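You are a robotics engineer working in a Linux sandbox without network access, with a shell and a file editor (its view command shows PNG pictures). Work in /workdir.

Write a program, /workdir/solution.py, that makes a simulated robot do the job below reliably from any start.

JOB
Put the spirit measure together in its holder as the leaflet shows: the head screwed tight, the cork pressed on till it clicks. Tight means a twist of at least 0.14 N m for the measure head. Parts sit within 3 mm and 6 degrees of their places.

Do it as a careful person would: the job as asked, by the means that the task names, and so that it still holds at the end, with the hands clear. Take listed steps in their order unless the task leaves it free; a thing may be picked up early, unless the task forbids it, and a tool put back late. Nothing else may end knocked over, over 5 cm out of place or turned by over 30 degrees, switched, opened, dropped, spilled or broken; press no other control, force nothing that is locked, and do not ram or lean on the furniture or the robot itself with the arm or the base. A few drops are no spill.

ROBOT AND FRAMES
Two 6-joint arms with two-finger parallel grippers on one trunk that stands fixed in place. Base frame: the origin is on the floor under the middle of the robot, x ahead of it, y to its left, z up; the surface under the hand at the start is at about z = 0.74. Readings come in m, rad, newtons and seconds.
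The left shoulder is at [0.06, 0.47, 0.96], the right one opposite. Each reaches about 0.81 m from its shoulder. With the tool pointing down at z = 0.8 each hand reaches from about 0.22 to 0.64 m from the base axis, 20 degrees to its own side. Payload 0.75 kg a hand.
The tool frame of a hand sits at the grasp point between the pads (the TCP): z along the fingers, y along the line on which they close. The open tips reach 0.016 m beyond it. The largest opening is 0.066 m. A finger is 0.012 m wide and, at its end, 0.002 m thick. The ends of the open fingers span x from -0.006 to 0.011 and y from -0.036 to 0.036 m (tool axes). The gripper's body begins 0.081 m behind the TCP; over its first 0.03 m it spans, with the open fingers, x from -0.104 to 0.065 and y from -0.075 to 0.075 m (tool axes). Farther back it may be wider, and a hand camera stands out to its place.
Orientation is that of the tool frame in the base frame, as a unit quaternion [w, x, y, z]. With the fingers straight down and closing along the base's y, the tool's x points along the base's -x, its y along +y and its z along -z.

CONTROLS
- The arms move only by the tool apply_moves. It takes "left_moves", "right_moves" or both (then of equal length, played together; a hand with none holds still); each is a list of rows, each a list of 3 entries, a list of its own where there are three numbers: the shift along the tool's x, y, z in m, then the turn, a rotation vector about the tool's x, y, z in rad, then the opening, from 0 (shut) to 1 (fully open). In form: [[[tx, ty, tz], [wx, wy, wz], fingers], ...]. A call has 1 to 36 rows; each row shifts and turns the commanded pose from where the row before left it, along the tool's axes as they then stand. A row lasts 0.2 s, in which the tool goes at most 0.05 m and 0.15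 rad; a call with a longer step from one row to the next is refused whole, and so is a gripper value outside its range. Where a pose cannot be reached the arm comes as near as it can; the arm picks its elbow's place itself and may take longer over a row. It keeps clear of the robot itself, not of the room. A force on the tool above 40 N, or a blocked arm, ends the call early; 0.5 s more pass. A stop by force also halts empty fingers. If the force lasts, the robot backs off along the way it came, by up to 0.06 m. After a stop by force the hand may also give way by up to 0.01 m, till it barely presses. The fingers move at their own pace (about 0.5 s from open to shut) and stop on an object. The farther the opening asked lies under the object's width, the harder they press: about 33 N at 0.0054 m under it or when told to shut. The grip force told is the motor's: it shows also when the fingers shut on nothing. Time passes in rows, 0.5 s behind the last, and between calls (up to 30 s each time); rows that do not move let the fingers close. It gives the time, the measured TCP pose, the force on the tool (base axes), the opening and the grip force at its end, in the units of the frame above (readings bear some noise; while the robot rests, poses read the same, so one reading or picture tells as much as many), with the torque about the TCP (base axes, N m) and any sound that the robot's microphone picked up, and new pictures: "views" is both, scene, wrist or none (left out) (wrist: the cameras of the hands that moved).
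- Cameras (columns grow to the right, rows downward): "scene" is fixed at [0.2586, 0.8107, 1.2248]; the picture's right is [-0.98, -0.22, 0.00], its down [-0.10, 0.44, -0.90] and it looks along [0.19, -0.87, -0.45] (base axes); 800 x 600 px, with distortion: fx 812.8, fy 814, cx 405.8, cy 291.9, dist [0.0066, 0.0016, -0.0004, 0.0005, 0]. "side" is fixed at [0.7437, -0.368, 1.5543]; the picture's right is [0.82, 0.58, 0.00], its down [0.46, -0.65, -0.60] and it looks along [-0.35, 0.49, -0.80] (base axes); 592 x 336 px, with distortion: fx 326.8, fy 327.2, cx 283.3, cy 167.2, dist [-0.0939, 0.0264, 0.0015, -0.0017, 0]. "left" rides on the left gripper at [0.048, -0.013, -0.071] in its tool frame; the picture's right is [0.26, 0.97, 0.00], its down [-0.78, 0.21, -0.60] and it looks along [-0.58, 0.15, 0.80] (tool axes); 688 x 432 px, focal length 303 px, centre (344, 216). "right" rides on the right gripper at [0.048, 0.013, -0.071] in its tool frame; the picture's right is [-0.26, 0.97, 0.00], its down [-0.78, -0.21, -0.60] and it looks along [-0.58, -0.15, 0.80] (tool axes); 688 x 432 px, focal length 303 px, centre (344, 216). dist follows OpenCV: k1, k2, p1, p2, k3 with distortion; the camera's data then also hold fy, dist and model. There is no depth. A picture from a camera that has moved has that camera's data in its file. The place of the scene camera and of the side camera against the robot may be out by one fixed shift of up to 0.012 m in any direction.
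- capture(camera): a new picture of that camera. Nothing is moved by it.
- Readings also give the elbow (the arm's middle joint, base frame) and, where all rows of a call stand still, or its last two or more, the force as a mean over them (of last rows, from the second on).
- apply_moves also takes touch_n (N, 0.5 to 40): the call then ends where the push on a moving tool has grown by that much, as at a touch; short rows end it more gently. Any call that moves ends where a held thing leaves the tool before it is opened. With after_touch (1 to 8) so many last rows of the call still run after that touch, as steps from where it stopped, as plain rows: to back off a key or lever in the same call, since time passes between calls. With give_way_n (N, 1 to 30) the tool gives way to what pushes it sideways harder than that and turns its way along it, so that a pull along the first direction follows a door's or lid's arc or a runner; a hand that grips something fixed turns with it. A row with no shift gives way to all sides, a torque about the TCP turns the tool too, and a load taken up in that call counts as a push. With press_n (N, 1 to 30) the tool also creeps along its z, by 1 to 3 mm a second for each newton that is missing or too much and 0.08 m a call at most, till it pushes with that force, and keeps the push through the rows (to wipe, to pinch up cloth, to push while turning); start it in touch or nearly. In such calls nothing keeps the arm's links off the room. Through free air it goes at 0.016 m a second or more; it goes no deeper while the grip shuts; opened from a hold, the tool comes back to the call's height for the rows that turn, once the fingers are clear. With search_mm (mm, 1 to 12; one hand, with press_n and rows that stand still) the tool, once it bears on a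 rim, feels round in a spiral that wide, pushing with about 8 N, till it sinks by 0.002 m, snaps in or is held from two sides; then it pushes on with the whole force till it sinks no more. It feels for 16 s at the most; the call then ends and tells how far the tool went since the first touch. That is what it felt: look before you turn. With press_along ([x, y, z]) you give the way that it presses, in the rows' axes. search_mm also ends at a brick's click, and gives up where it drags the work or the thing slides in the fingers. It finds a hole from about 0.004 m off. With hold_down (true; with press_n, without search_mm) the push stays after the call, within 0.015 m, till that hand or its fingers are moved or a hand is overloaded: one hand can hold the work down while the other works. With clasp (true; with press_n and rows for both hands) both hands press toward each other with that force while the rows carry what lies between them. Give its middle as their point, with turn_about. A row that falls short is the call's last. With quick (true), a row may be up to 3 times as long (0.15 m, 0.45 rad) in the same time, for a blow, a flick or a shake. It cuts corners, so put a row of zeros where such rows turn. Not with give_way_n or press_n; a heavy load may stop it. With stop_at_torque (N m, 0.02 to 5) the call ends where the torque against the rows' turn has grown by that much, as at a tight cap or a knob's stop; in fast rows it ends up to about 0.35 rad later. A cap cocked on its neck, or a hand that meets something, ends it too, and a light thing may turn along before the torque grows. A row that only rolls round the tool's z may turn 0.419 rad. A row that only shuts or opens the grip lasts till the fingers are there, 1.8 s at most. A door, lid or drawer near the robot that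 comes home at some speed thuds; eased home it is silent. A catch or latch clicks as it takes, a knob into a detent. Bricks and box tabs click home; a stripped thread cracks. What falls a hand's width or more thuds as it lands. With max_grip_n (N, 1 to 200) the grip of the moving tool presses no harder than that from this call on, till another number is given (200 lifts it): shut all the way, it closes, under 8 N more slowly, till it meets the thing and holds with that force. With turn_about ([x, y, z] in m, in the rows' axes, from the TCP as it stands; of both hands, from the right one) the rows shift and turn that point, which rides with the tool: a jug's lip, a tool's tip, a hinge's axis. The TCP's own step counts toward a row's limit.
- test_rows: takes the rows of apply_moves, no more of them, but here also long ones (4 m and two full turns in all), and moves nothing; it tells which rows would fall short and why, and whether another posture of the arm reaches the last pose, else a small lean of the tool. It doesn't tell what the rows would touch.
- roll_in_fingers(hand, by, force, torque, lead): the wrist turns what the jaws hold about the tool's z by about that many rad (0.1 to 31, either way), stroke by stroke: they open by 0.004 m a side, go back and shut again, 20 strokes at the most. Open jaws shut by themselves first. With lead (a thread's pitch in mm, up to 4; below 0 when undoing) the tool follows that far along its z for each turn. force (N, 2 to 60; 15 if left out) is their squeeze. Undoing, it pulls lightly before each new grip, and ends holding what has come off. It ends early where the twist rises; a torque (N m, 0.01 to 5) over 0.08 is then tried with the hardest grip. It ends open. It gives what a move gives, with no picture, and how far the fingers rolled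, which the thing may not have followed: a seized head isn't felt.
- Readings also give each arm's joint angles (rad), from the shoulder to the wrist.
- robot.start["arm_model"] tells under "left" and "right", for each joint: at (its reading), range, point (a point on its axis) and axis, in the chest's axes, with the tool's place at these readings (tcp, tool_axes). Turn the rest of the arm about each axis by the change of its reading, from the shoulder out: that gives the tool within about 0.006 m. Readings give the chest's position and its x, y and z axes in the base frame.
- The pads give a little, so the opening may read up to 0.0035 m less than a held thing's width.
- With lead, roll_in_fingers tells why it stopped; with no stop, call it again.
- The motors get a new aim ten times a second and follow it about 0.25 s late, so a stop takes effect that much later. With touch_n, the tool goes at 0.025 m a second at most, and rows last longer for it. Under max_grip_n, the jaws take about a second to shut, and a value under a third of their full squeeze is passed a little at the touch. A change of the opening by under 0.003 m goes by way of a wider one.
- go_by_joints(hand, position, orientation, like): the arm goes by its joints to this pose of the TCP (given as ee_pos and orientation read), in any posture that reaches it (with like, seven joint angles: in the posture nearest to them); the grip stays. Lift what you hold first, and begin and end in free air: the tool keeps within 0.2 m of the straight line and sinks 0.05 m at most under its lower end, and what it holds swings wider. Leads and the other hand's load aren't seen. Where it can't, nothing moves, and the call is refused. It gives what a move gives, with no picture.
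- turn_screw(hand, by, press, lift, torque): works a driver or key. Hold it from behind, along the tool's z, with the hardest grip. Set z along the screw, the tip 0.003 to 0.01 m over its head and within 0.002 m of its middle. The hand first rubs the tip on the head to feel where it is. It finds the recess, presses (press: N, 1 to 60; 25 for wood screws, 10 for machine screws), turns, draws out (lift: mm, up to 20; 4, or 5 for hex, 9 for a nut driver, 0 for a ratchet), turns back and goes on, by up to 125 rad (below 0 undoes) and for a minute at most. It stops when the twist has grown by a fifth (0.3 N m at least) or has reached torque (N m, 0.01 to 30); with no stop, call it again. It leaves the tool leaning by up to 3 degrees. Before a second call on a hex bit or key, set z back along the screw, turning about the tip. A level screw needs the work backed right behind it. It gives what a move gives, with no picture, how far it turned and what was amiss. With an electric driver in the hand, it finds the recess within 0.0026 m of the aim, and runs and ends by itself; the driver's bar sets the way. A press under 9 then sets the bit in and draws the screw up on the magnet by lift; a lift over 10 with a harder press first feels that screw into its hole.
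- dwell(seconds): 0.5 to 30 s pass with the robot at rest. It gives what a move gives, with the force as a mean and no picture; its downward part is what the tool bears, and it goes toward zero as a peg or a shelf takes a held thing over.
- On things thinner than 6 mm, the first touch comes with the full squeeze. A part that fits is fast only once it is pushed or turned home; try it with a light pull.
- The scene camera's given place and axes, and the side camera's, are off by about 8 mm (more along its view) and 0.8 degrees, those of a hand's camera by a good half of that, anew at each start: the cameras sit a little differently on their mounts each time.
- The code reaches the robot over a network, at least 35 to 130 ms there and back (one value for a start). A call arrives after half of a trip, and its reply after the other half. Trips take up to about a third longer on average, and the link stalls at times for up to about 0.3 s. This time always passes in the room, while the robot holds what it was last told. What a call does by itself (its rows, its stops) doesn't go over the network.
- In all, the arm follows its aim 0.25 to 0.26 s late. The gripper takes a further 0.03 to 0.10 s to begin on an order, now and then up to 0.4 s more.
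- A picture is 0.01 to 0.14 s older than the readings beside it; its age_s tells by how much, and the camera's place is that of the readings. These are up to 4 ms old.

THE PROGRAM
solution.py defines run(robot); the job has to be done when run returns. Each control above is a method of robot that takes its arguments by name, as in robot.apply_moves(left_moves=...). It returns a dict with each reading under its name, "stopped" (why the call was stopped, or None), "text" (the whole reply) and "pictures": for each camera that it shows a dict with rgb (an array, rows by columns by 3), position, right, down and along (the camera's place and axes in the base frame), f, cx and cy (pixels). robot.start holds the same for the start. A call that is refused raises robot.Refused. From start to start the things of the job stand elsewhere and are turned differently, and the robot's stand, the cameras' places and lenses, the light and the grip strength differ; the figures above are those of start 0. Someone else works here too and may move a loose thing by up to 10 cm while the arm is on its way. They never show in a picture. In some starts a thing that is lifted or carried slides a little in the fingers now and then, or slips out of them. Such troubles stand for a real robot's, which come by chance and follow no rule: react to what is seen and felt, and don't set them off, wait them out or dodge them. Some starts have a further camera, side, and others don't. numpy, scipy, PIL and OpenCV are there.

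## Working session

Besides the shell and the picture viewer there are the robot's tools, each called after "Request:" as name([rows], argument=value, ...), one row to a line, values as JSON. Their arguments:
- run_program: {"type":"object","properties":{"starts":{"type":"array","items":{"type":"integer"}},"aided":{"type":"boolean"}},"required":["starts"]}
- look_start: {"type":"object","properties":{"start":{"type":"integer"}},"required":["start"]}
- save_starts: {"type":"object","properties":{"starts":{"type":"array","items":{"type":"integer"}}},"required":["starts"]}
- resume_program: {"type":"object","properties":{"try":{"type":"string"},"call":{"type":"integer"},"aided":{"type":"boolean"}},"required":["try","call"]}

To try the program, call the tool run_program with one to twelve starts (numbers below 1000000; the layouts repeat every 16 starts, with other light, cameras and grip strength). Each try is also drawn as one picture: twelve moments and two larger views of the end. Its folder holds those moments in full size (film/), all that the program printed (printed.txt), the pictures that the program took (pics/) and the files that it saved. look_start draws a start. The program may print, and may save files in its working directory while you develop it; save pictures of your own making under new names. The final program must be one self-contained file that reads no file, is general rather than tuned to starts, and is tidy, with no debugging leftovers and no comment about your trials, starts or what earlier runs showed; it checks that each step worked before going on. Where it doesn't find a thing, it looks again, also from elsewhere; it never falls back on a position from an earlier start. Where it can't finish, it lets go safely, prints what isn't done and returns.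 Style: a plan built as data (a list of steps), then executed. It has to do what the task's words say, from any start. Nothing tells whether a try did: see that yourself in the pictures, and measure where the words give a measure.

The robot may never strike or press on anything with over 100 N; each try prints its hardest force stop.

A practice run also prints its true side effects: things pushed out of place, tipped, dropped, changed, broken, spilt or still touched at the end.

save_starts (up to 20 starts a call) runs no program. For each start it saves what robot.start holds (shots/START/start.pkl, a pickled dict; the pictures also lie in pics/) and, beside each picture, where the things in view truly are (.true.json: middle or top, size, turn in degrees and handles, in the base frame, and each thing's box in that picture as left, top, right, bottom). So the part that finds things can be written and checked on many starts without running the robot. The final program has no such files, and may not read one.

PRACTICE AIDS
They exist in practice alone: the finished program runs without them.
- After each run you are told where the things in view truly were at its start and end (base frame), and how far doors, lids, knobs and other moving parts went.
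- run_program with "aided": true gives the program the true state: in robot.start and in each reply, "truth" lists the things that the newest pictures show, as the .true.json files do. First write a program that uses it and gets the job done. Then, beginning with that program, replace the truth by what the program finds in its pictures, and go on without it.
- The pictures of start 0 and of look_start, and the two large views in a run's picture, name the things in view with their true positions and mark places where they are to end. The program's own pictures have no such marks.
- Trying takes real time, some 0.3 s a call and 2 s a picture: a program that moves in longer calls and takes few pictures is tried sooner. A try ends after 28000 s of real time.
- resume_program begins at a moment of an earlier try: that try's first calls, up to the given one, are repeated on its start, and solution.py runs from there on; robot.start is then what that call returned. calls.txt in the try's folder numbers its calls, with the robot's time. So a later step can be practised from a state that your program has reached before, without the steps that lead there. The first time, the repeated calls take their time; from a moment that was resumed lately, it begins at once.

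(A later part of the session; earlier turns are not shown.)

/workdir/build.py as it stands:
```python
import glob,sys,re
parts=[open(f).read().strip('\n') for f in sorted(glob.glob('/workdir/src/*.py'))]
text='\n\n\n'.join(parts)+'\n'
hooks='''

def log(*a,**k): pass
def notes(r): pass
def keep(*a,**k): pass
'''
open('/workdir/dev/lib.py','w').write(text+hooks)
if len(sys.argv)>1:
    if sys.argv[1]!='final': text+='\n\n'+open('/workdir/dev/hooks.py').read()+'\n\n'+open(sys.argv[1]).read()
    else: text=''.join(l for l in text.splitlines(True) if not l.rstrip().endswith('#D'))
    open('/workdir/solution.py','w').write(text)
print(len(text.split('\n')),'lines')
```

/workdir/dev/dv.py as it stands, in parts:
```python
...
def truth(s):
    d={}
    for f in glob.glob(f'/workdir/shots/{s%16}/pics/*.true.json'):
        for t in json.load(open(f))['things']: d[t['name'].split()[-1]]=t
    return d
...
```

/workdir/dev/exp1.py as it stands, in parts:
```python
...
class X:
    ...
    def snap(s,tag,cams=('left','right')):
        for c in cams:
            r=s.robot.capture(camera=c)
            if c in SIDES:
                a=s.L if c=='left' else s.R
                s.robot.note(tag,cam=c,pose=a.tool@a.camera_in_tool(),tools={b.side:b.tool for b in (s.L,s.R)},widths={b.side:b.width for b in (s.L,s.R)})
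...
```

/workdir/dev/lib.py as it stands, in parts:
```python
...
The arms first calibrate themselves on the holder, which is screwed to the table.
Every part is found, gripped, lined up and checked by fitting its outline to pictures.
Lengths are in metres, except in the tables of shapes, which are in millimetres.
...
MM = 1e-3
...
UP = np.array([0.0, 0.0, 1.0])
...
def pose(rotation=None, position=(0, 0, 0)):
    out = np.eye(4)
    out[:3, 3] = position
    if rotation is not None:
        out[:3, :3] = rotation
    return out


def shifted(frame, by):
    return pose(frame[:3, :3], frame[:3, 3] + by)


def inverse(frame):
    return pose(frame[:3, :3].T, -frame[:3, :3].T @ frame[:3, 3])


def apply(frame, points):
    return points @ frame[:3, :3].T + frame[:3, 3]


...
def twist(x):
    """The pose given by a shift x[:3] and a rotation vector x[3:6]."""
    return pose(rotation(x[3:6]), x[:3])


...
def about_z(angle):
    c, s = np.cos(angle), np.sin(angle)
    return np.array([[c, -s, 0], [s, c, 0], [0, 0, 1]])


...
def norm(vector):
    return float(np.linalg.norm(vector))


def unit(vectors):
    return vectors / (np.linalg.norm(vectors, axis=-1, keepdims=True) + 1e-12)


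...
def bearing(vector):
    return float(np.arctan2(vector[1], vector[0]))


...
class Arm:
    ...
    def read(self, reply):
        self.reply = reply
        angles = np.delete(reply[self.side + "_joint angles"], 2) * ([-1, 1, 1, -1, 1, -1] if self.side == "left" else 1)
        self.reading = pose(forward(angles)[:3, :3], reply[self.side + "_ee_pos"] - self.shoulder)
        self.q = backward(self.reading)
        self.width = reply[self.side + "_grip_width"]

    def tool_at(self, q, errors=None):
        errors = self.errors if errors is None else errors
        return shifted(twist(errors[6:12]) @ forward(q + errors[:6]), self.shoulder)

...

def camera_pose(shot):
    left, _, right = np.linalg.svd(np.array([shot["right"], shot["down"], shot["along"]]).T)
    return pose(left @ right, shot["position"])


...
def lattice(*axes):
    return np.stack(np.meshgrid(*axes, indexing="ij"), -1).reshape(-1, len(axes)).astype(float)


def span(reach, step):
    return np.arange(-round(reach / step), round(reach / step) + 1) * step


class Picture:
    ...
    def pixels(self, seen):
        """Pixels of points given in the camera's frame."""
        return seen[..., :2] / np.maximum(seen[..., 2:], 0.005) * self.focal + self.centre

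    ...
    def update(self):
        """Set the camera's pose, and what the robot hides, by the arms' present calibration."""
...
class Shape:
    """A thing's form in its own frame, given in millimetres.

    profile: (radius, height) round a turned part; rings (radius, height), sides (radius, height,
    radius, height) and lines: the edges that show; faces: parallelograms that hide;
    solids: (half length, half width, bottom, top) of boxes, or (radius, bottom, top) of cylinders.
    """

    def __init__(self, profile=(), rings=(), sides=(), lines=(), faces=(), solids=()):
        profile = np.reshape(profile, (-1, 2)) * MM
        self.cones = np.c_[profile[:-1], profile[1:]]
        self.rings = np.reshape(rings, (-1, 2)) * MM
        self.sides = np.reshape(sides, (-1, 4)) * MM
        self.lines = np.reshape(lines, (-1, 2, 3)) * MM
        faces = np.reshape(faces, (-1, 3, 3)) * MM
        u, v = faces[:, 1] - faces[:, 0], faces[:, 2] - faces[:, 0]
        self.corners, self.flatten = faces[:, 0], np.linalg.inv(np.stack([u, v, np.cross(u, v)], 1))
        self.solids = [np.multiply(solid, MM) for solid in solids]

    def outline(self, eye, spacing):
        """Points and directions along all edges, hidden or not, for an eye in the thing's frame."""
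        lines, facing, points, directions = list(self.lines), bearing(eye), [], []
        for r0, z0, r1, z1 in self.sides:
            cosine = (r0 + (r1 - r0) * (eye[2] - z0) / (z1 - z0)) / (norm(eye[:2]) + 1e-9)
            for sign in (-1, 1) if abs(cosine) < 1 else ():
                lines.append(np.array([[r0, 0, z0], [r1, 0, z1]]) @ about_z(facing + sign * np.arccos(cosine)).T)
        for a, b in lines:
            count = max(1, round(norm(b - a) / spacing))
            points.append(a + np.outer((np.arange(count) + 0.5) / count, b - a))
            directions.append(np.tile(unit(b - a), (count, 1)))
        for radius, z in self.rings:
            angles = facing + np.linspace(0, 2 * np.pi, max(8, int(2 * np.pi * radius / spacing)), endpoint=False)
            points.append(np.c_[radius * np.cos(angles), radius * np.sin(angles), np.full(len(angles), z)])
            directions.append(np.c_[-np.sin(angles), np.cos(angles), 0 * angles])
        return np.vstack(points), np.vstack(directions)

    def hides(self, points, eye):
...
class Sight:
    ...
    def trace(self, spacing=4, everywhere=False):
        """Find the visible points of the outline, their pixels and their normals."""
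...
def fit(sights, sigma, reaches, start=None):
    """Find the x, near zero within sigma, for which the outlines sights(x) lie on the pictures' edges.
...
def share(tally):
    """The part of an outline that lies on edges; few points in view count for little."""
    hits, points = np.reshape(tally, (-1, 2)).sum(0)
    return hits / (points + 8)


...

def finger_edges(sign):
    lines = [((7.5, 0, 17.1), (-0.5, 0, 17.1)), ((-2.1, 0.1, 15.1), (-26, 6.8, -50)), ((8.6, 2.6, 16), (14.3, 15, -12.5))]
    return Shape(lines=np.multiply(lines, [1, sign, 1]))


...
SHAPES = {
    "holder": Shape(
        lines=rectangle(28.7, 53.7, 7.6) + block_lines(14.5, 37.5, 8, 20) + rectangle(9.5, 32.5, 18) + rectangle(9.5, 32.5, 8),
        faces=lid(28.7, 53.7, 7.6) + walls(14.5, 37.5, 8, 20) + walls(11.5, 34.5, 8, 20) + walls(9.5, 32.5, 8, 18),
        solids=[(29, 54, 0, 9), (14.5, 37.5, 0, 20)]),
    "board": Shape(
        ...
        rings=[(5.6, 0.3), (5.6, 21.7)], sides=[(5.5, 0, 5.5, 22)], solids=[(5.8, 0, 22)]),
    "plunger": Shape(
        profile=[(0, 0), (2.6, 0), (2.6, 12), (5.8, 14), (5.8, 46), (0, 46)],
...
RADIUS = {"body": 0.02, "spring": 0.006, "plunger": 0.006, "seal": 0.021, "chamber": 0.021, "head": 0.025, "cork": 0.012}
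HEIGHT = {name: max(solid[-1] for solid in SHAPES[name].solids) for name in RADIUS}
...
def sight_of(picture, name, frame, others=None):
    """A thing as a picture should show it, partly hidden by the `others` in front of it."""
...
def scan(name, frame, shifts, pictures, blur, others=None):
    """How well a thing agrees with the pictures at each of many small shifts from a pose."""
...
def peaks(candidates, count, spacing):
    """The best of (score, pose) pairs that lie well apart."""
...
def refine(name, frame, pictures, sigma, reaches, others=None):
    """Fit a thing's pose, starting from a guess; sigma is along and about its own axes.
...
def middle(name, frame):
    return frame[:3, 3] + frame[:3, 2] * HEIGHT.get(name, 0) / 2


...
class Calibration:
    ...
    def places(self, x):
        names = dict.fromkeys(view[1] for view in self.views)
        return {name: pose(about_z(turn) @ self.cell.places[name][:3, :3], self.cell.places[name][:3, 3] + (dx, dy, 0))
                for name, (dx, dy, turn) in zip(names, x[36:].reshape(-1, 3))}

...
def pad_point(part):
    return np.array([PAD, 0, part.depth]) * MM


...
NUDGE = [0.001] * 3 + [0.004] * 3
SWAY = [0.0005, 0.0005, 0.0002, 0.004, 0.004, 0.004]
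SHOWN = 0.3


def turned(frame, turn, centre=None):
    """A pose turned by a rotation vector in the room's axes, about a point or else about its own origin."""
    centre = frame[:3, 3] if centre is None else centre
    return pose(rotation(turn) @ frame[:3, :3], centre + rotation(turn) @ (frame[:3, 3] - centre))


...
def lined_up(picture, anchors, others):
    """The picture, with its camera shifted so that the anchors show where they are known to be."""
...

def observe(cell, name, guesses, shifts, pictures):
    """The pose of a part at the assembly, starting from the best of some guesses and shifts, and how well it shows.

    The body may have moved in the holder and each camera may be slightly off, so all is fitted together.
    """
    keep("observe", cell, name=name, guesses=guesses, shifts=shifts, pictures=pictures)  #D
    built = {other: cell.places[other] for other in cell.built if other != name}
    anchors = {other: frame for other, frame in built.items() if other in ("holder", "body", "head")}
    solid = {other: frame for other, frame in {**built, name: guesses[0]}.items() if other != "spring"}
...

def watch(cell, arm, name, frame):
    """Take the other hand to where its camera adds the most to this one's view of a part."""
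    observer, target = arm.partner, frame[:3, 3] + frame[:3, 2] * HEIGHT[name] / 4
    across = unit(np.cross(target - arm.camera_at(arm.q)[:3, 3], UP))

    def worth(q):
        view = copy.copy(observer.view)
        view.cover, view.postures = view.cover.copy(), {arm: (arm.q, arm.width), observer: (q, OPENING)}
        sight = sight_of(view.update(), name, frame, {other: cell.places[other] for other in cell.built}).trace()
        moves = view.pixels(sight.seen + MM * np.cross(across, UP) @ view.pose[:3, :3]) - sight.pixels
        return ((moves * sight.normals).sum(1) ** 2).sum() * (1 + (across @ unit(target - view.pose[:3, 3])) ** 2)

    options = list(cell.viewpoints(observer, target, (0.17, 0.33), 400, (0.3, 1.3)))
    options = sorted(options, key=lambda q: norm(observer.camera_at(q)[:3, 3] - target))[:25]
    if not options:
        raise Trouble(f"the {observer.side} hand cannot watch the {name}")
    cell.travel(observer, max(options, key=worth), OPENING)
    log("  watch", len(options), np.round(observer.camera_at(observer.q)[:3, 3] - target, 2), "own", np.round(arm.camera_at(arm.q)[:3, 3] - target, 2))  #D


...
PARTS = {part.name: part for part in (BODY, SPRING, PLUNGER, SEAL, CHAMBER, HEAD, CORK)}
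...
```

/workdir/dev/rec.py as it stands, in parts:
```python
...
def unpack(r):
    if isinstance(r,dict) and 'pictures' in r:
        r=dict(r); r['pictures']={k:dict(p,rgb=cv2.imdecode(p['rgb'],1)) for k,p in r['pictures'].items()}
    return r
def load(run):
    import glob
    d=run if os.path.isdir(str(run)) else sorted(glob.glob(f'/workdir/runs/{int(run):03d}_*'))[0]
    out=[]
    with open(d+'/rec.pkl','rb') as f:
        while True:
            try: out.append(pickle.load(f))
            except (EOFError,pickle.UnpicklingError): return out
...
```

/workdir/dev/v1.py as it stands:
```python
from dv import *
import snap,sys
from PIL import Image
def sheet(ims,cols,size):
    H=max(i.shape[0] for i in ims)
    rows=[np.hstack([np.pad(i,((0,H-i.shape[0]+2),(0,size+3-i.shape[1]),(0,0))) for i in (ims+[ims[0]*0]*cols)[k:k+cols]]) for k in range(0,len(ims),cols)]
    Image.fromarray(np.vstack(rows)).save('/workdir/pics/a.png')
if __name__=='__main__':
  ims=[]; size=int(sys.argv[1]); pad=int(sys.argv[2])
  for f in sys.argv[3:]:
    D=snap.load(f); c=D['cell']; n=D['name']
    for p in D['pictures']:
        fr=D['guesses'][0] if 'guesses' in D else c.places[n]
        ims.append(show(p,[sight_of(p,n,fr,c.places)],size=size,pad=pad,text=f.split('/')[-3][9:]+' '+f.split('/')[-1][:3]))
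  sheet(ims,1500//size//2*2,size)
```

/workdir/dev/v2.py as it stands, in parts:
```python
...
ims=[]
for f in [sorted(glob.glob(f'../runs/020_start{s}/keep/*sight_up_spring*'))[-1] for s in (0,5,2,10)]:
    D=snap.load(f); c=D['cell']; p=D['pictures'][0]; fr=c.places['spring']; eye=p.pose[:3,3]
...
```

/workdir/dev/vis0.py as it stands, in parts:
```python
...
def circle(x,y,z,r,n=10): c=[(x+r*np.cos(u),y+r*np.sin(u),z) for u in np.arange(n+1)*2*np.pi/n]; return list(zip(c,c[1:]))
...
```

View /workdir/pics/a.png

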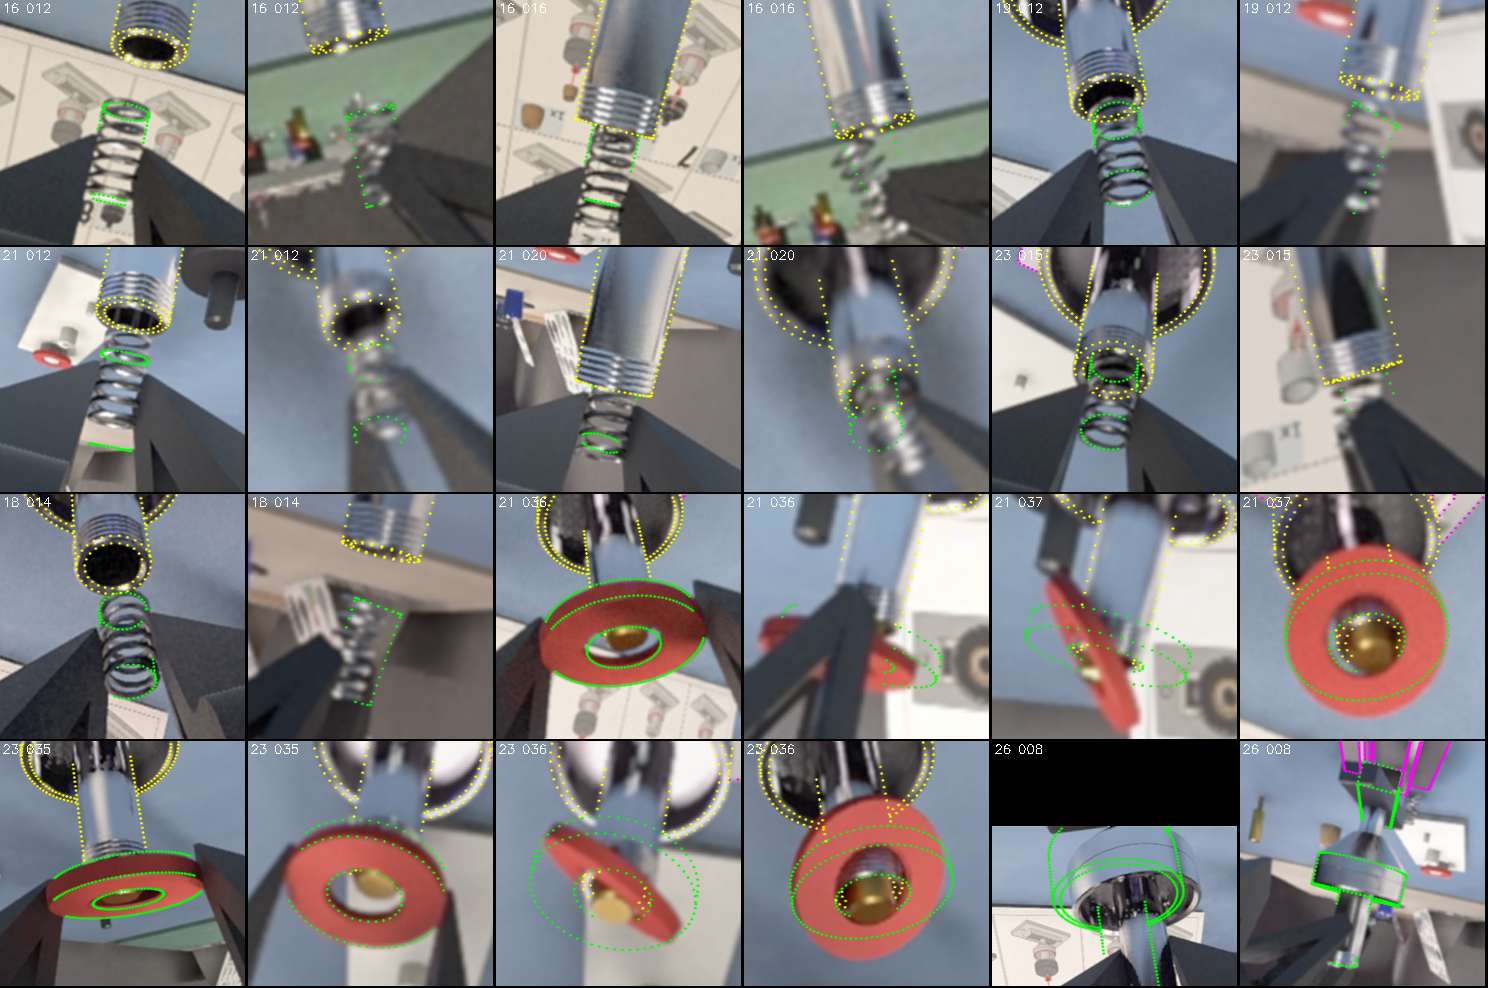

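```bash
cd /workdir/dev; grep -h "grip seal" ../runs/0*/log.txt | paste -sd' '; grep -h "grip chamber" ../runs/0*/log.txt | paste -sd' '; for s in 21 23; do sed -n '/^FIT seal/,/^SEATED/p' ../runs/021_start$s/log.txt | sed -E 's/ +/ /g; s/\[ /[/g; s/, /,/g' | cut -c1-190; done; python v3.py 370 21:21:33,35 21:23:32,35  >/dev/null
```

```text
  grip seal True 0.0403 5.5   grip seal True 0.0403 3.2   grip seal True 0.0403 5.2   grip seal True 0.04 3.3   grip seal True 0.0412 4.3   grip seal True 0.0406 5.1   grip seal True 0.0403 4.4   grip seal True 0.0406 3.6   grip seal True 0.0406 3.5
  grip chamber True 0.0412 7.9   grip chamber True 0.0405 10.2   grip chamber True 0.0411 18.4   grip chamber True 0.04 18.7
FIT seal right 0.25 tilt 0.35 t 306.8
 sight seal 0.68 [1.5 2.2 -2.1]
 sight seal 0.74 [0.4 0.8 -1. ]
 grip seal True 0.0406 3.6
 watch 25 [-0.21 0.14 0.05] own [-0.05 -0.05 0.05]
 observe seal tally [[75,157],[76,102],[117,215],[7,29],[10,12],[61,123]] from guess [2.2 2.2 3.1] axis [-0.025 -0.011] sway [0. -0.1 -0.1] sd [0.5 0.48 0.41]
 observe seal tally [[88,158],[133,160],[122,227],[5,26],[13,18],[59,116]] from guess [-0.3 -0.5 0.6] axis [0.018 0.026] sway [0.2 0. -0. ] sd [0.54 0.52 0.46]
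 line_up 4 [0.003 0.002 0. ] tilt 0.36
 observe seal tally [[83,157],[134,161],[121,217],[7,31],[21,26],[53,107]] from guess [1.3 1.2 -1.4] axis [-0.035 -0.03 ] sway [0.2 0.1 -0.1] sd [0.42 0.38 0.32]
 observe seal tally [[78,158],[135,170],[126,220],[8,30],[23,30],[54,106]] from guess [0.8 0.4 -0.1] axis [-0.041 -0.036] sway [0.1 0.1 -0. ] sd [0.4 0.37 0.31]
 settle 3 [-0.1 0.3 0.3]
 observe seal tally [[10,65],[30,36],[58,116],[42,113],[97,123],[78,155]] from guess [1. -1. 43.3] axis [-0.003 -0.008] sway [-0. 0.1 -0. ] sd [0.74 0.91 0.53]
SEATED None
FIT seal right 0.39 tilt 0.73 t 292.1
 sight seal 0.67 [-1.2 2.4 -1.8]
 sight seal 0.64 [-0.2 0.4 -0.3]
 grip seal True 0.0406 3.5
 watch 25 [0.04 0.16 0.12] own [-0.05 -0.08 0.03]
 observe seal tally [[92,159],[6,7],[88,166],[47,75],[24,31],[88,136]] from guess [0.3 -0.7 2.9] axis [0.023 -0.009] sway [0.1 -0.3 -0. ] sd [0.36 0.48 0.22]
 observe seal tally [[89,158],[15,18],[106,199],[52,71],[24,31],[81,132]] from guess [-0.4 -0.5 0.1] axis [0.011 0.008] sway [0.1 -0.2 -0. ] sd [0.33 0.45 0.22]
 line_up 3 [0.005 -0.001 -0. ] tilt 0.7
 observe seal tally [[95,159],[10,10],[96,199],[51,70],[21,29],[72,115]] from guess [0.5 0. -0.1] axis [0.013 0.016] sway [0.1 -0.2 -0.1] sd [0.34 0.45 0.22]
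 observe seal tally [[96,157],[14,16],[102,178],[51,69],[22,27],[66,113]] from guess [-0.4 -0.4 0.2] axis [0.01 0.017] sway [-0. 0.1 0. ] sd [0.33 0.45 0.22]
 settle 8 [0.1 -0.1 0. ]
 observe seal tally [[8,89],[21,25],[76,110],[32,117],[24,26],[68,128]] from guess [-0.8 -0.2 46.2] axis [0.005 0. ] sway [0.1 0.1 0. ] sd [0.81 0.94 0.39]
SEATED None
```

View /workdir/pics/a.png

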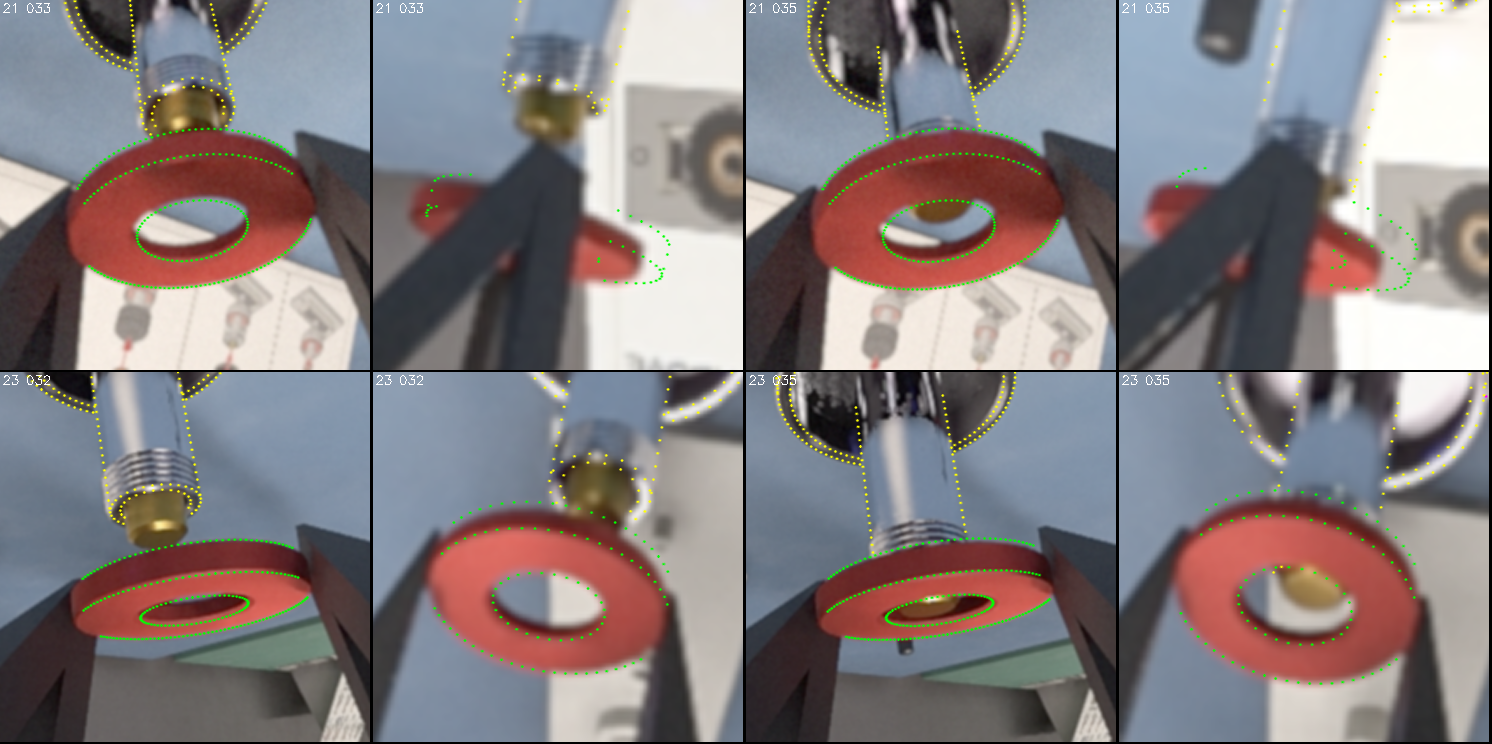

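```bash
cd /workdir; python -c "import mujoco" 2>&1 | tail -1; python - <<'E'
p='src/30_vision.py'; s=open(p).read()
s=s.replace('''radius, height) and lines: the edges that show; faces: parallelograms that hide;''','''radius, height), lines and wires (points along them): the edges that show; faces: parallelograms that hide;''')
s=s.replace("lines=(), faces=(), solids=()):","lines=(), wires=(), faces=(), solids=()):")
s=s.replace('''        faces = np.reshape(faces, (-1, 3, 3)) * MM
''','''        self.wires = [np.multiply(wire, MM) for wire in wires]
        faces = np.reshape(faces, (-1, 3, 3)) * MM
''')
s=s.replace('''        return np.vstack(points), np.vstack(directions)
''','''        for wire in self.wires:
            every = max(1, round(spacing / norm(wire[1] - wire[0])))
            along, ways = wire[::every], unit(np.gradient(wire, axis=0))[::every]
            points += [along + sign * WIRE_RADIUS * unit(np.cross(ways, eye - along)) for sign in (-1, 1)]
            directions += [ways, ways]
        return np.vstack(points), np.vstack(directions)
''')
s=s.replace('''def camera_pose(shot):''','''WIRE_RADIUS = 0.6 * MM


def camera_pose(shot):''')
open(p,'w').write(s)
E
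python build.py; cd dev; cat > h1.py <<'E'
from v1 import *
import lib
def coil(r,z0,z1,turns):
    t=np.linspace(0,1,int(max(turns,1)*64)); a=2*np.pi*turns*t; return np.c_[r*np.cos(a),r*np.sin(a),z0+(z1-z0)*t]
F=[sorted(glob.glob(d+'/keep/*sight_up_spring*'))[-1] for d in sorted(glob.glob('../runs/02[01]_*')) if glob.glob(d+'/keep/*sight_up_spring*')]
DS=[snap.load(f) for f in F]
def best(D,shape):
    c=D['cell']; p=D['pictures'][0]; fr=c.places['spring']; SHAPES['x']=shape
    sh=lattice(span(.003,.0005),span(.003,.0005),span(.0015,.0005)); R=[]
    for ph in np.arange(12)*np.pi/6:
        f=fr@pose(about_z(ph)); sc=scan('x',f,sh,[p],1.2); R.append((sc.max(),shifted(f,sh[sc.argmax()])))
    out=[]
    for _,f in sorted(R,key=lambda r:-r[0])[:3]:
        f,inf,t=refine('x',f,[p],[.001]*3+[.005,.005,.3],[2,2,1.5,1.5]); out.append((share(t),f))
    return max(out,key=lambda r:r[0])
if __name__=='__main__':
  for rings in (0,1):
    for r,z0,z1,turns in [(5.1,.6,21.4,5),(5.1,.6,21.4,5.3),(5.1,.6,21.4,5.5),(5.1,.6,21.4,6),(5.1,1.2,20.8,5),(5.1,1.8,20.2,5),(4.9,1.2,20.8,5),(5.3,1.2,20.8,5)]:
        sh=Shape(wires=[coil(r,z0,z1,turns)]+[coil(r,z,z,1) for z in (.6,21.4)]*rings); v=[best(D,sh)[0] for D in DS]; print(rings,r,z0,z1,turns,np.round(v,2),round(np.mean(v),3))
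E
time python h1.py
```

```text
1663 lines
0 5.1 0.6 21.4 5 [0.55 0.44 0.4  0.46 0.44 0.51 0.44 0.48 0.44] 0.463
0 5.1 0.6 21.4 5.3 [0.61 0.52 0.46 0.51 0.54 0.5  0.52 0.56 0.4 ] 0.514
0 5.1 0.6 21.4 5.5 [0.63 0.56 0.48 0.56 0.52 0.5  0.56 0.59 0.41] 0.535
0 5.1 0.6 21.4 6 [0.48 0.52 0.49 0.56 0.4  0.48 0.48 0.53 0.41] 0.483
0 5.1 1.2 20.8 5 [0.61 0.52 0.46 0.51 0.54 0.54 0.51 0.55 0.39] 0.515
0 5.1 1.8 20.2 5 [0.61 0.53 0.51 0.57 0.52 0.55 0.57 0.57 0.37] 0.534
0 4.9 1.2 20.8 5 [0.59 0.57 0.46 0.48 0.52 0.54 0.51 0.53 0.4 ] 0.512
0 5.3 1.2 20.8 5 [0.62 0.56 0.41 0.53 0.53 0.52 0.55 0.54 0.4 ] 0.519
1 5.1 0.6 21.4 5 [0.48 0.48 0.39 0.5  0.42 0.5  0.41 0.48 0.43] 0.454
1 5.1 0.6 21.4 5.3 [0.54 0.55 0.46 0.51 0.48 0.52 0.44 0.6  0.45] 0.505
1 5.1 0.6 21.4 5.5 [0.6  0.54 0.46 0.52 0.48 0.54 0.51 0.54 0.47] 0.518
1 5.1 0.6 21.4 6 [0.49 0.49 0.45 0.5  0.41 0.51 0.45 0.45 0.48] 0.469
1 5.1 1.2 20.8 5 [0.57 0.49 0.41 0.5  0.5  0.53 0.45 0.52 0.42] 0.487
1 5.1 1.8 20.2 5 [0.57 0.55 0.47 0.58 0.46 0.52 0.5  0.53 0.42] 0.511
1 4.9 1.2 20.8 5 [0.53 0.53 0.43 0.51 0.49 0.5  0.44 0.54 0.43] 0.489
1 5.3 1.2 20.8 5 [0.58 0.49 0.38 0.52 0.51 0.51 0.51 0.54 0.46] 0.5
real	0m25.157s
user	0m25.173s
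sys	0m0.123s
```

```bash
cd /workdir/dev; python -c "import mujoco; print(mujoco.__version__)"; cat > h2.py <<'E'
from h1 import *
sh=Shape(wires=[coil(5.1,.6,21.4,5.6)]); A=[];B=[]
for D,f in list(zip(DS,F))[:9]:
    s,fr=best(D,sh); p=D['pictures'][0]; eye=p.pose[:3,3]
    if len(A)>=6 or s<.53: continue
    raw=[r for n,k,r in rec.load(f.split('/keep')[0])[:D['n']+1] if n=='capture'][-1]; rgb=rec.unpack(raw)['pictures'][p.arm.side]['rgb']
    side=unit(np.cross(UP,eye-fr[:3,3])); g=lattice(np.arange(27,-5,-.08),np.arange(-9.6,9.6,.08))*MM
    P=fr[:3,3]+g[:,:1]*UP+g[:,1:]*side; u=p.pixels(apply(inverse(p.pose),P)).reshape(400,240,2).astype(np.float32)
    im=cv2.remap(rgb,u,None,cv2.INTER_CUBIC); im=(255*(im/255)**.7).astype(np.uint8); A.append(im.copy())
    W=apply(fr,sh.wires[0]); n=np.cross(side,UP); t=((fr[:3,3]-eye)@n)/((W-eye)@n); Q=eye+(W-eye)*t[:,None]-fr[:3,3]
    for q in Q: cv2.circle(im,(int((q@side*1e3+9.6)/.08),int((27-q[2]*1e3)/.08)),1,(0,255,0),-1)
    cv2.putText(im,f'z {(fr[2,3]-.74)*1e3:.1f} ph {np.degrees(bearing(fr[:3,0])):.0f} '+f.split('/')[2][9:],(2,14),0,.45,(255,255,0)); B.append(im)
sheet(A+B,len(A),240)
E
python h2.py
```

```text
3.10.0
```

View /workdir/pics/a.png

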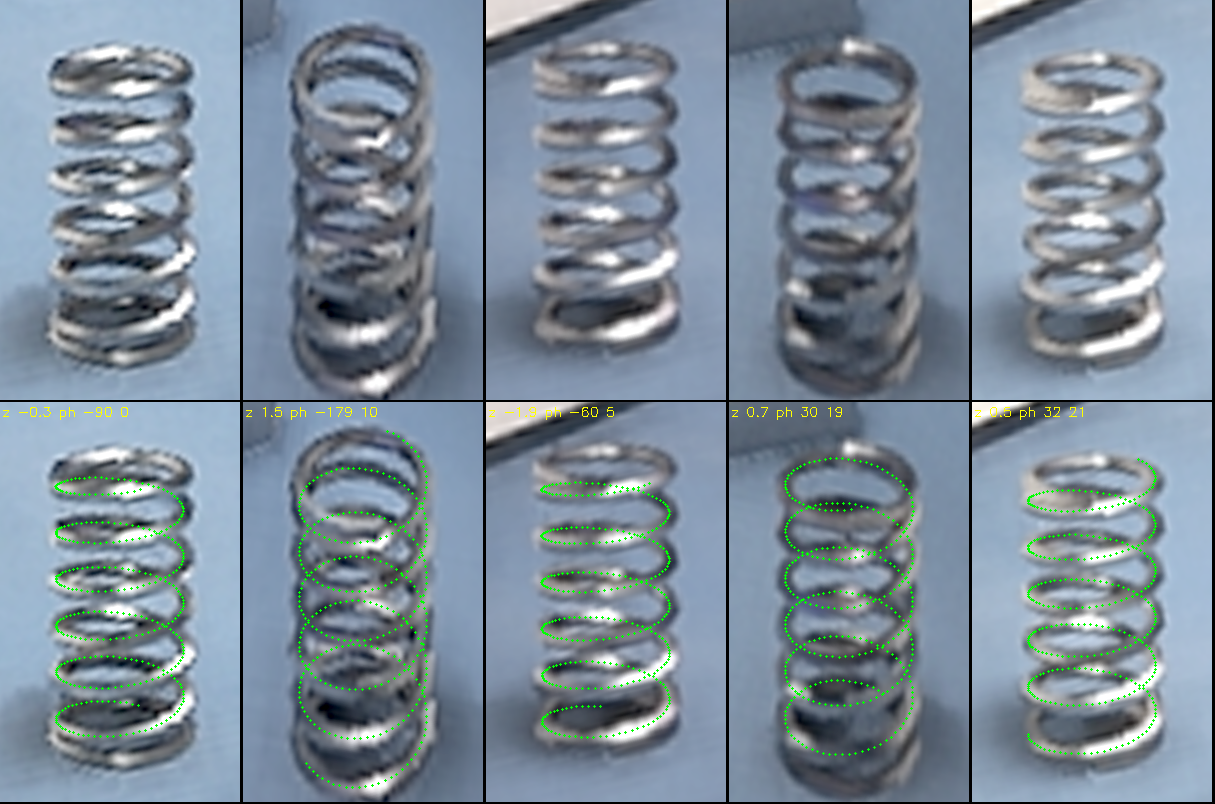

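```bash
cd /workdir/dev; cat > h3.py <<'E'
from h1 import *
def coil2(r,h,n,e):
    t=np.arange(-e,n+e,1/64); a=2*np.pi*t; return np.c_[r*np.cos(a),r*np.sin(a),11+h*(np.clip(t/n,0,1)-.5)]
if __name__=='__main__':
  for r,h,n,e in [(5.1,20.8,5.5,1),(5.1,20.8,5.5,.5),(5.1,20.8,5.5,.75),(5.1,21.6,5.75,.75),(5.1,21.6,5.75,.5),(5.1,22.4,6,.5),(5.1,22.4,6,1),(5.3,22.4,6,.5),(4.9,20.8,5.5,.75),(5.0,20.8,5.75,.75),(4.9,20.8,6,.5),(4.7,20.8,6,.5)]:
        sh=Shape(wires=[coil2(r,h,n,e)]); B=[best(D,sh) for D in DS]; v=[b[0] for b in B]; print(r,h,n,e,np.round(v,2),round(np.mean(v),3),[round(np.degrees(bearing(b[1][:3,0]))) for b in B])
  print([(f.split('/')[2][9:],truth(int(f.split('/')[2][9:]))['spring']['yaw']) for f in F])
E
time python h3.py
```

```text
5.1 20.8 5.5 1 [0.59 0.59 0.46 0.57 0.49 0.53 0.52 0.56 0.45] 0.529 [-63, 151, 144, -13, -79, 137, -58, 52, 114]
5.1 20.8 5.5 0.5 [0.6  0.55 0.47 0.55 0.5  0.46 0.52 0.57 0.43] 0.517 [-63, 97, 142, 92, 56, -34, -31, 89, -94]
5.1 20.8 5.5 0.75 [0.59 0.57 0.47 0.58 0.5  0.48 0.53 0.58 0.44] 0.526 [-47, 127, 0, 4, 56, -13, -6, 9, -32]
5.1 21.6 5.75 0.75 [0.57 0.59 0.46 0.56 0.49 0.51 0.5  0.55 0.42] 0.516 [178, 50, 47, -20, 180, 26, -41, 10, 64]
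5.1 21.6 5.75 0.5 [0.58 0.6  0.48 0.56 0.49 0.49 0.5  0.6  0.46] 0.53 [-62, 27, -2, -98, 80, -71, -1, 66, 144]
5.1 22.4 6 0.5 [0.6  0.53 0.48 0.56 0.5  0.49 0.5  0.55 0.41] 0.513 [139, -32, -67, -48, 159, -31, -87, -121, 32]
5.1 22.4 6 1 [0.58 0.49 0.42 0.55 0.5  0.5  0.51 0.56 0.51] 0.514 [122, 51, 144, -42, 102, 115, -168, 24, 122]
5.3 22.4 6 0.5 [0.56 0.54 0.39 0.53 0.46 0.48 0.5  0.53 0.41] 0.489 [153, -31, -63, -49, 158, -30, -80, -105, 38]
4.9 20.8 5.5 0.75 [0.58 0.54 0.46 0.54 0.46 0.49 0.52 0.55 0.45] 0.509 [-50, 21, -3, 7, 39, -8, -37, 55, 94]
5.0 20.8 5.75 0.75 [0.58 0.56 0.52 0.54 0.48 0.52 0.51 0.55 0.48] 0.526 [-95, 67, 28, -11, -66, 61, -60, 12, -119]
4.9 20.8 6 0.5 [0.48 0.5  0.45 0.53 0.42 0.49 0.47 0.53 0.41] 0.475 [-153, -21, -84, -131, 174, -31, -122, -109, -85]
4.7 20.8 6 0.5 [0.49 0.51 0.38 0.55 0.4  0.48 0.46 0.49 0.4 ] 0.463 [-99, -24, -94, -22, -132, -58, -127, -17, -60]
[('0', 25.0), ('10', -102.0), ('2', -142.0), ('5', 118.0), ('16', 25.0), ('18', -142.0), ('19', 67.0), ('21', 118.0), ('23', -48.0)]
real	0m21.308s
user	0m21.318s
sys	0m0.142s
```

```bash
cd /workdir; python - <<'E'
p='src/40_shapes.py'; s=open(p).read()
s=s.replace('''def finger_edges(sign):''','''def coil(radius, bottom, top, turns):
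    """Points along a spring's wire, which has a flat turn at each end."""
    t = np.arange(-0.9, turns + 0.9, 1 / 64)
    return np.c_[radius * np.cos(2 * np.pi * t), radius * np.sin(2 * np.pi * t), np.interp(t, [0, turns], [bottom, top])]


def finger_edges(sign):''')
s=s.replace('''    "plunger": Shape(''','''    "coil": Shape(wires=[coil(5.1, 0.6, 21.4, 5.5)]),
    "plunger": Shape(''')
open(p,'w').write(s)
p='src/82_watch.py'; s=open(p).read()
a=s.index('def observe('); b=s.index('def watch(')
s=s[:a]+'''def steadied(pictures, built, solid):
    """Fit the assembly to pictures: the body may have moved in the holder, and each camera may be slightly off.

    Gives the pictures with their cameras put right, and the places of what is built.
    """
    anchors = [name for name in built if name in ("holder", "body", "head")]
    pictures = [lined_up(picture, {name: built[name] for name in anchors}, solid) for picture in pictures]
    base, centre = built.get("body", np.eye(4)), built["holder"][:3, 3] + UP * 0.08

    def state(x):
        sway, views = base @ twist(x[:6]) @ inverse(base), [copy.copy(picture) for picture in pictures]
        for view, nudge in zip(views, x[6:].reshape(-1, 6)):
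            view.pose = shifted(turned(view.pose, nudge[3:], centre), nudge[:3])
        return views, {name: frame if name == "holder" else sway @ frame for name, frame in built.items()}

    def sights(x):
        views, places = state(x)
        return [sight_of(view, name, places[name], {**solid, name: places[name]}) for view in views for name in anchors]

    x, _, tally = fit(sights, SWAY + NUDGE * len(pictures), [4, 3, 2, 2])
    keep("anchors", None, sights=sights(x))  #D
    log("  anchors", " ".join("%d/%d" % tuple(t) for t in tally), "sway", (x[:6] * 1e3).round(1), end="")  #D
    return state(x)


def observe(cell, name, guesses, shifts, pictures):
    """The pose of a part at the assembly, and how well it shows; it is near one of some guesses, likeliest the first."""
    keep("observe", cell, name=name, guesses=guesses, shifts=shifts, pictures=pictures)  #D
    built = {other: cell.places[other] for other in cell.built if other != name}
    solid = {other: frame for other, frame in built.items() if other != "spring"}
    pictures, built = steadied(pictures, built, {**solid, name: guesses[0]})
    cell.places.update(built)
    shape = CLOSE_UP.get(name, name)

    def oddness(frame, shift):
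        return 8 * np.linalg.norm(shift, axis=-1) + 0.15 * np.arccos(min(1, frame[:3, 2] @ guesses[0][:3, 2]))

    def fitted(start):
        def frame_at(x):
            return shifted(turned(start, start[:3, :3] @ x[3:6], middle(name, start)), x[:3])

        def sights(x):
            frame = frame_at(x)
            return [sight_of(view, shape, shifted(frame, (middle(name, start) - view.pose[:3, 3]) * nearer), solid)
                    for view, nearer in zip(pictures, x[6:])]

        sigma = [0.002] * 3 + [0.02, 0.02, SPIN.get(name, 1e-4)] + [SIZE_DOUBT] * len(pictures)
        x, _, tally = fit(sights, sigma, [3, 2, 2, 2] if shape == name else [2, 1.5, 1.5])
        weights = np.minimum(tally[:, 1], 40) + 1e-9
        score = weights @ [share(one) for one in tally] / weights.sum()
        return score - oddness(frame_at(x), frame_at(x)[:3, 3] - guesses[0][:3, 3]), score, frame_at(x), tally, sights(x), x

    scores = np.array([scan(shape, guess, shifts, pictures, 1.5, solid) - oddness(guess, shifts) for guess in guesses])
    order = np.unravel_index(np.argsort(-scores, None)[:300], scores.shape)
    starts = peaks([(scores[i, j], shifted(guesses[i], shifts[j])) for i, j in zip(*order)], 4, 0.002)
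    _, score, frame, tally, sights, x = max(map(fitted, starts + guesses[:1]), key=lambda result: result[0])
    keep("overlay", cell, name=name, sights=sights)  #D
    log(" |", name, " ".join("%d/%d" % tuple(t) for t in tally), "moved", np.round((frame - guesses[0])[:3, 3] * 1e3, 1), "axis", frame[:2, 2].round(2), "size", (x[6:] * 100).round(1))  #D
    return frame, score


'''+s[b:]
s=s.replace('SHOWN = 0.3\n','SHOWN = 0.3\nCLOSE_UP = {"spring": "coil"}\nSPIN = {"body": 0.03, "spring": 0.3}\nSIZE_DOUBT = 0.03\n')
open(p,'w').write(s)
E
python build.py; cd dev; cat > v3.py <<'E'
"""rerun observe on kept states and draw the fitted outlines: v3.py size run:start:num ..."""
from v1 import *
import lib
np.set_printoptions(precision=2,suppress=True,linewidth=200)
def files(args):
    for a in args:
        r,s,ns=a.split(':')
        for n in ns.split(','): yield glob.glob(f'../runs/{int(r):03d}_start{s}*/keep/{int(n):03d}_*')[0]
O={}
lib.keep=lambda tag,cell,**k: O.__setitem__(tag,k.get('sights'))
def tiles(f,n,fr,size):
    S=O['overlay']; A=O['anchors']; m=len(A)//2; ims=[]
    for k in (0,1):
        ss=[S[k]]+A[k*m:(k+1)*m]; p=ss[0].picture
        ctr=p.pixels(apply(inverse(p.pose),middle(n,fr)-UP*.008)); half=max(.03,HEIGHT[n]*.75,RADIUS[n]*1.6)*p.focal[0]/norm(p.pose[:3,3]-fr[:3,3]); z=size/2/half
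        M=np.array([[z,0,size/2-z*ctr[0]],[0,z,size/2-z*ctr[1]]]); im=cv2.warpAffine((255*(p.image/255)**.65).astype(np.uint8),M,(size,size),flags=cv2.INTER_CUBIC)
        for j,s in enumerate(ss):
            for u in s.trace(3).pixels@M[:,:2].T+M[:,2]: cv2.circle(im,(int(u[0]*16),int(u[1]*16)),9,[(0,255,0),(255,0,255),(255,255,0),(0,255,255)][j%4],-1,cv2.LINE_AA,4)
        cv2.putText(im,f.split('/')[2][9:]+' '+f.split('/')[-1][:3],(2,12),0,.42,(255,255,255)); ims.append(im)
    return ims
if __name__=='__main__':
  size=int(sys.argv[1]); ims=[]
  lib.log=lambda *a,**k: print(*a,**k)
  for f in files(sys.argv[2:]):
    D=snap.load(f); c=D['cell']; n=D['name']; print(f.split('/')[2][9:],f.split('/')[-1][:3],end='')
    fr,sc=observe(c,n,D['guesses'],D['shifts'],D['pictures']); ims+=tiles(f,n,fr,size)
  sheet(ims,1500//size//2*2,size)
E
cat > v4.py <<'E'
"""in-hand pose from each of the first measures of a grip, all from the grasp-time guess: v4.py name count size globs"""
from v3 import *
n=sys.argv[1]; count=int(sys.argv[2]); size=int(sys.argv[3]); ims=[]; L=[]
lib.log=lambda *a,**k: L.append(' '.join(map(str,a)))
for d in [d for g in sys.argv[4:] for d in sorted(glob.glob('../runs/'+g))]:
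    F=sorted(glob.glob(d+f'/keep/*observe_{n}*'))[:count]; out=[]
    for k,f in enumerate(F):
        D=snap.load(f); c=D['cell']; P=D['pictures']; arm=P[0].arm
        if arm.load!=n: break
        tool=arm.tool_at(P[0].q)
        if k==0: held=inverse(tool)@D['guesses'][0]
        pads=apply(tool,pad_point(PARTS[n])); G=[turned(tool@held,tool[:3,1]*lean,pads) for lean in sorted(span(.3,.06),key=abs)]
        if n=='spring': G=[g@pose(about_z(a)) for g in G for a in (0,2.1,4.2)]
        sh=lattice(span(.008,.001),span(.002,.001),span(.008,.001))@tool[:3,:3].T; t0=time.time()
        fr,sc=observe(c,n,G,sh,P); e=(fr-G[0])[:3,3]*1e3; y=tool[:3,1]; x=unit(np.cross(y,UP))
        out.append('%.1f,%.1f,%.1f p%.2f r%.2f s%.2f'%(e@x,e@y,e[2],(fr-G[0])[:3,2]@x,(fr-G[0])[:3,2]@y,sc))
        if k==min(2,len(F)-1): ims+=tiles(f,n,fr,size); last=L[-1].split('size')[1]
    if out: print(d[8:],' | '.join(out),last,'%.1fs'%(time.time()-t0))
sheet(ims,1500//size//2*2,size)
E
python v4.py spring 3 245 '02[01]_*'
```

```text
1692 lines
020_start0 1.9,-0.1,-1.3 p0.01 r0.00 s0.46 | -0.9,-1.7,0.4 p-0.00 r-0.00 s0.31 | 1.2,-2.0,-0.1 p0.00 r-0.00 s0.29  [ 3.3 -0.9] 1.0s
020_start10 0.8,-1.4,0.1 p0.02 r0.00 s0.39 | -0.2,-0.9,-1.3 p-0.00 r0.00 s0.48 | -2.3,0.0,-1.4 p0.17 r-0.00 s0.38  [-2.4 -0.9] 0.9s
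020_start2 1.9,-0.6,1.5 p-0.01 r0.00 s0.46 | 3.2,-0.6,0.7 p-0.01 r0.00 s0.47 | 0.0,-0.0,1.5 p-0.00 r-0.00 s0.38  [ 2.2 -1.3] 1.1s
020_start5 -2.1,-0.1,1.4 p0.03 r0.01 s0.38 | 2.0,0.3,-0.2 p0.00 r0.00 s0.39 | 1.0,0.3,-0.5 p0.01 r0.01 s0.36  [0.6 0.1] 1.2s
021_start16 1.3,-0.5,0.6 p0.01 r-0.00 s0.52 | 1.0,-0.5,-0.3 p0.00 r-0.00 s0.42 | 1.4,-0.1,0.5 p0.01 r-0.00 s0.44  [ 0.1 -0.8] 1.1s
021_start18 1.4,0.3,2.1 p0.00 r-0.00 s0.45 | 2.9,-0.1,0.7 p0.00 r-0.00 s0.44 | 2.3,0.2,0.1 p0.00 r0.00 s0.44  [-0.7  1.2] 1.1s
021_start19 0.6,-0.2,0.3 p-0.04 r-0.01 s0.40  [2.2 0.5] 1.2s
021_start21 -1.2,0.9,1.2 p0.00 r-0.01 s0.40 | -0.3,0.1,-0.3 p0.02 r-0.01 s0.33 | 0.7,1.4,-0.5 p0.02 r-0.01 s0.28  [-0.3 -0.1] 1.4s
021_start23 1.5,0.3,-0.8 p0.00 r-0.00 s0.43 | 0.6,-0.4,-0.7 p-0.00 r0.00 s0.43 | 0.3,-0.3,-0.6 p-0.00 r-0.00 s0.42  [ 1.2 -0.1] 1.2s
```

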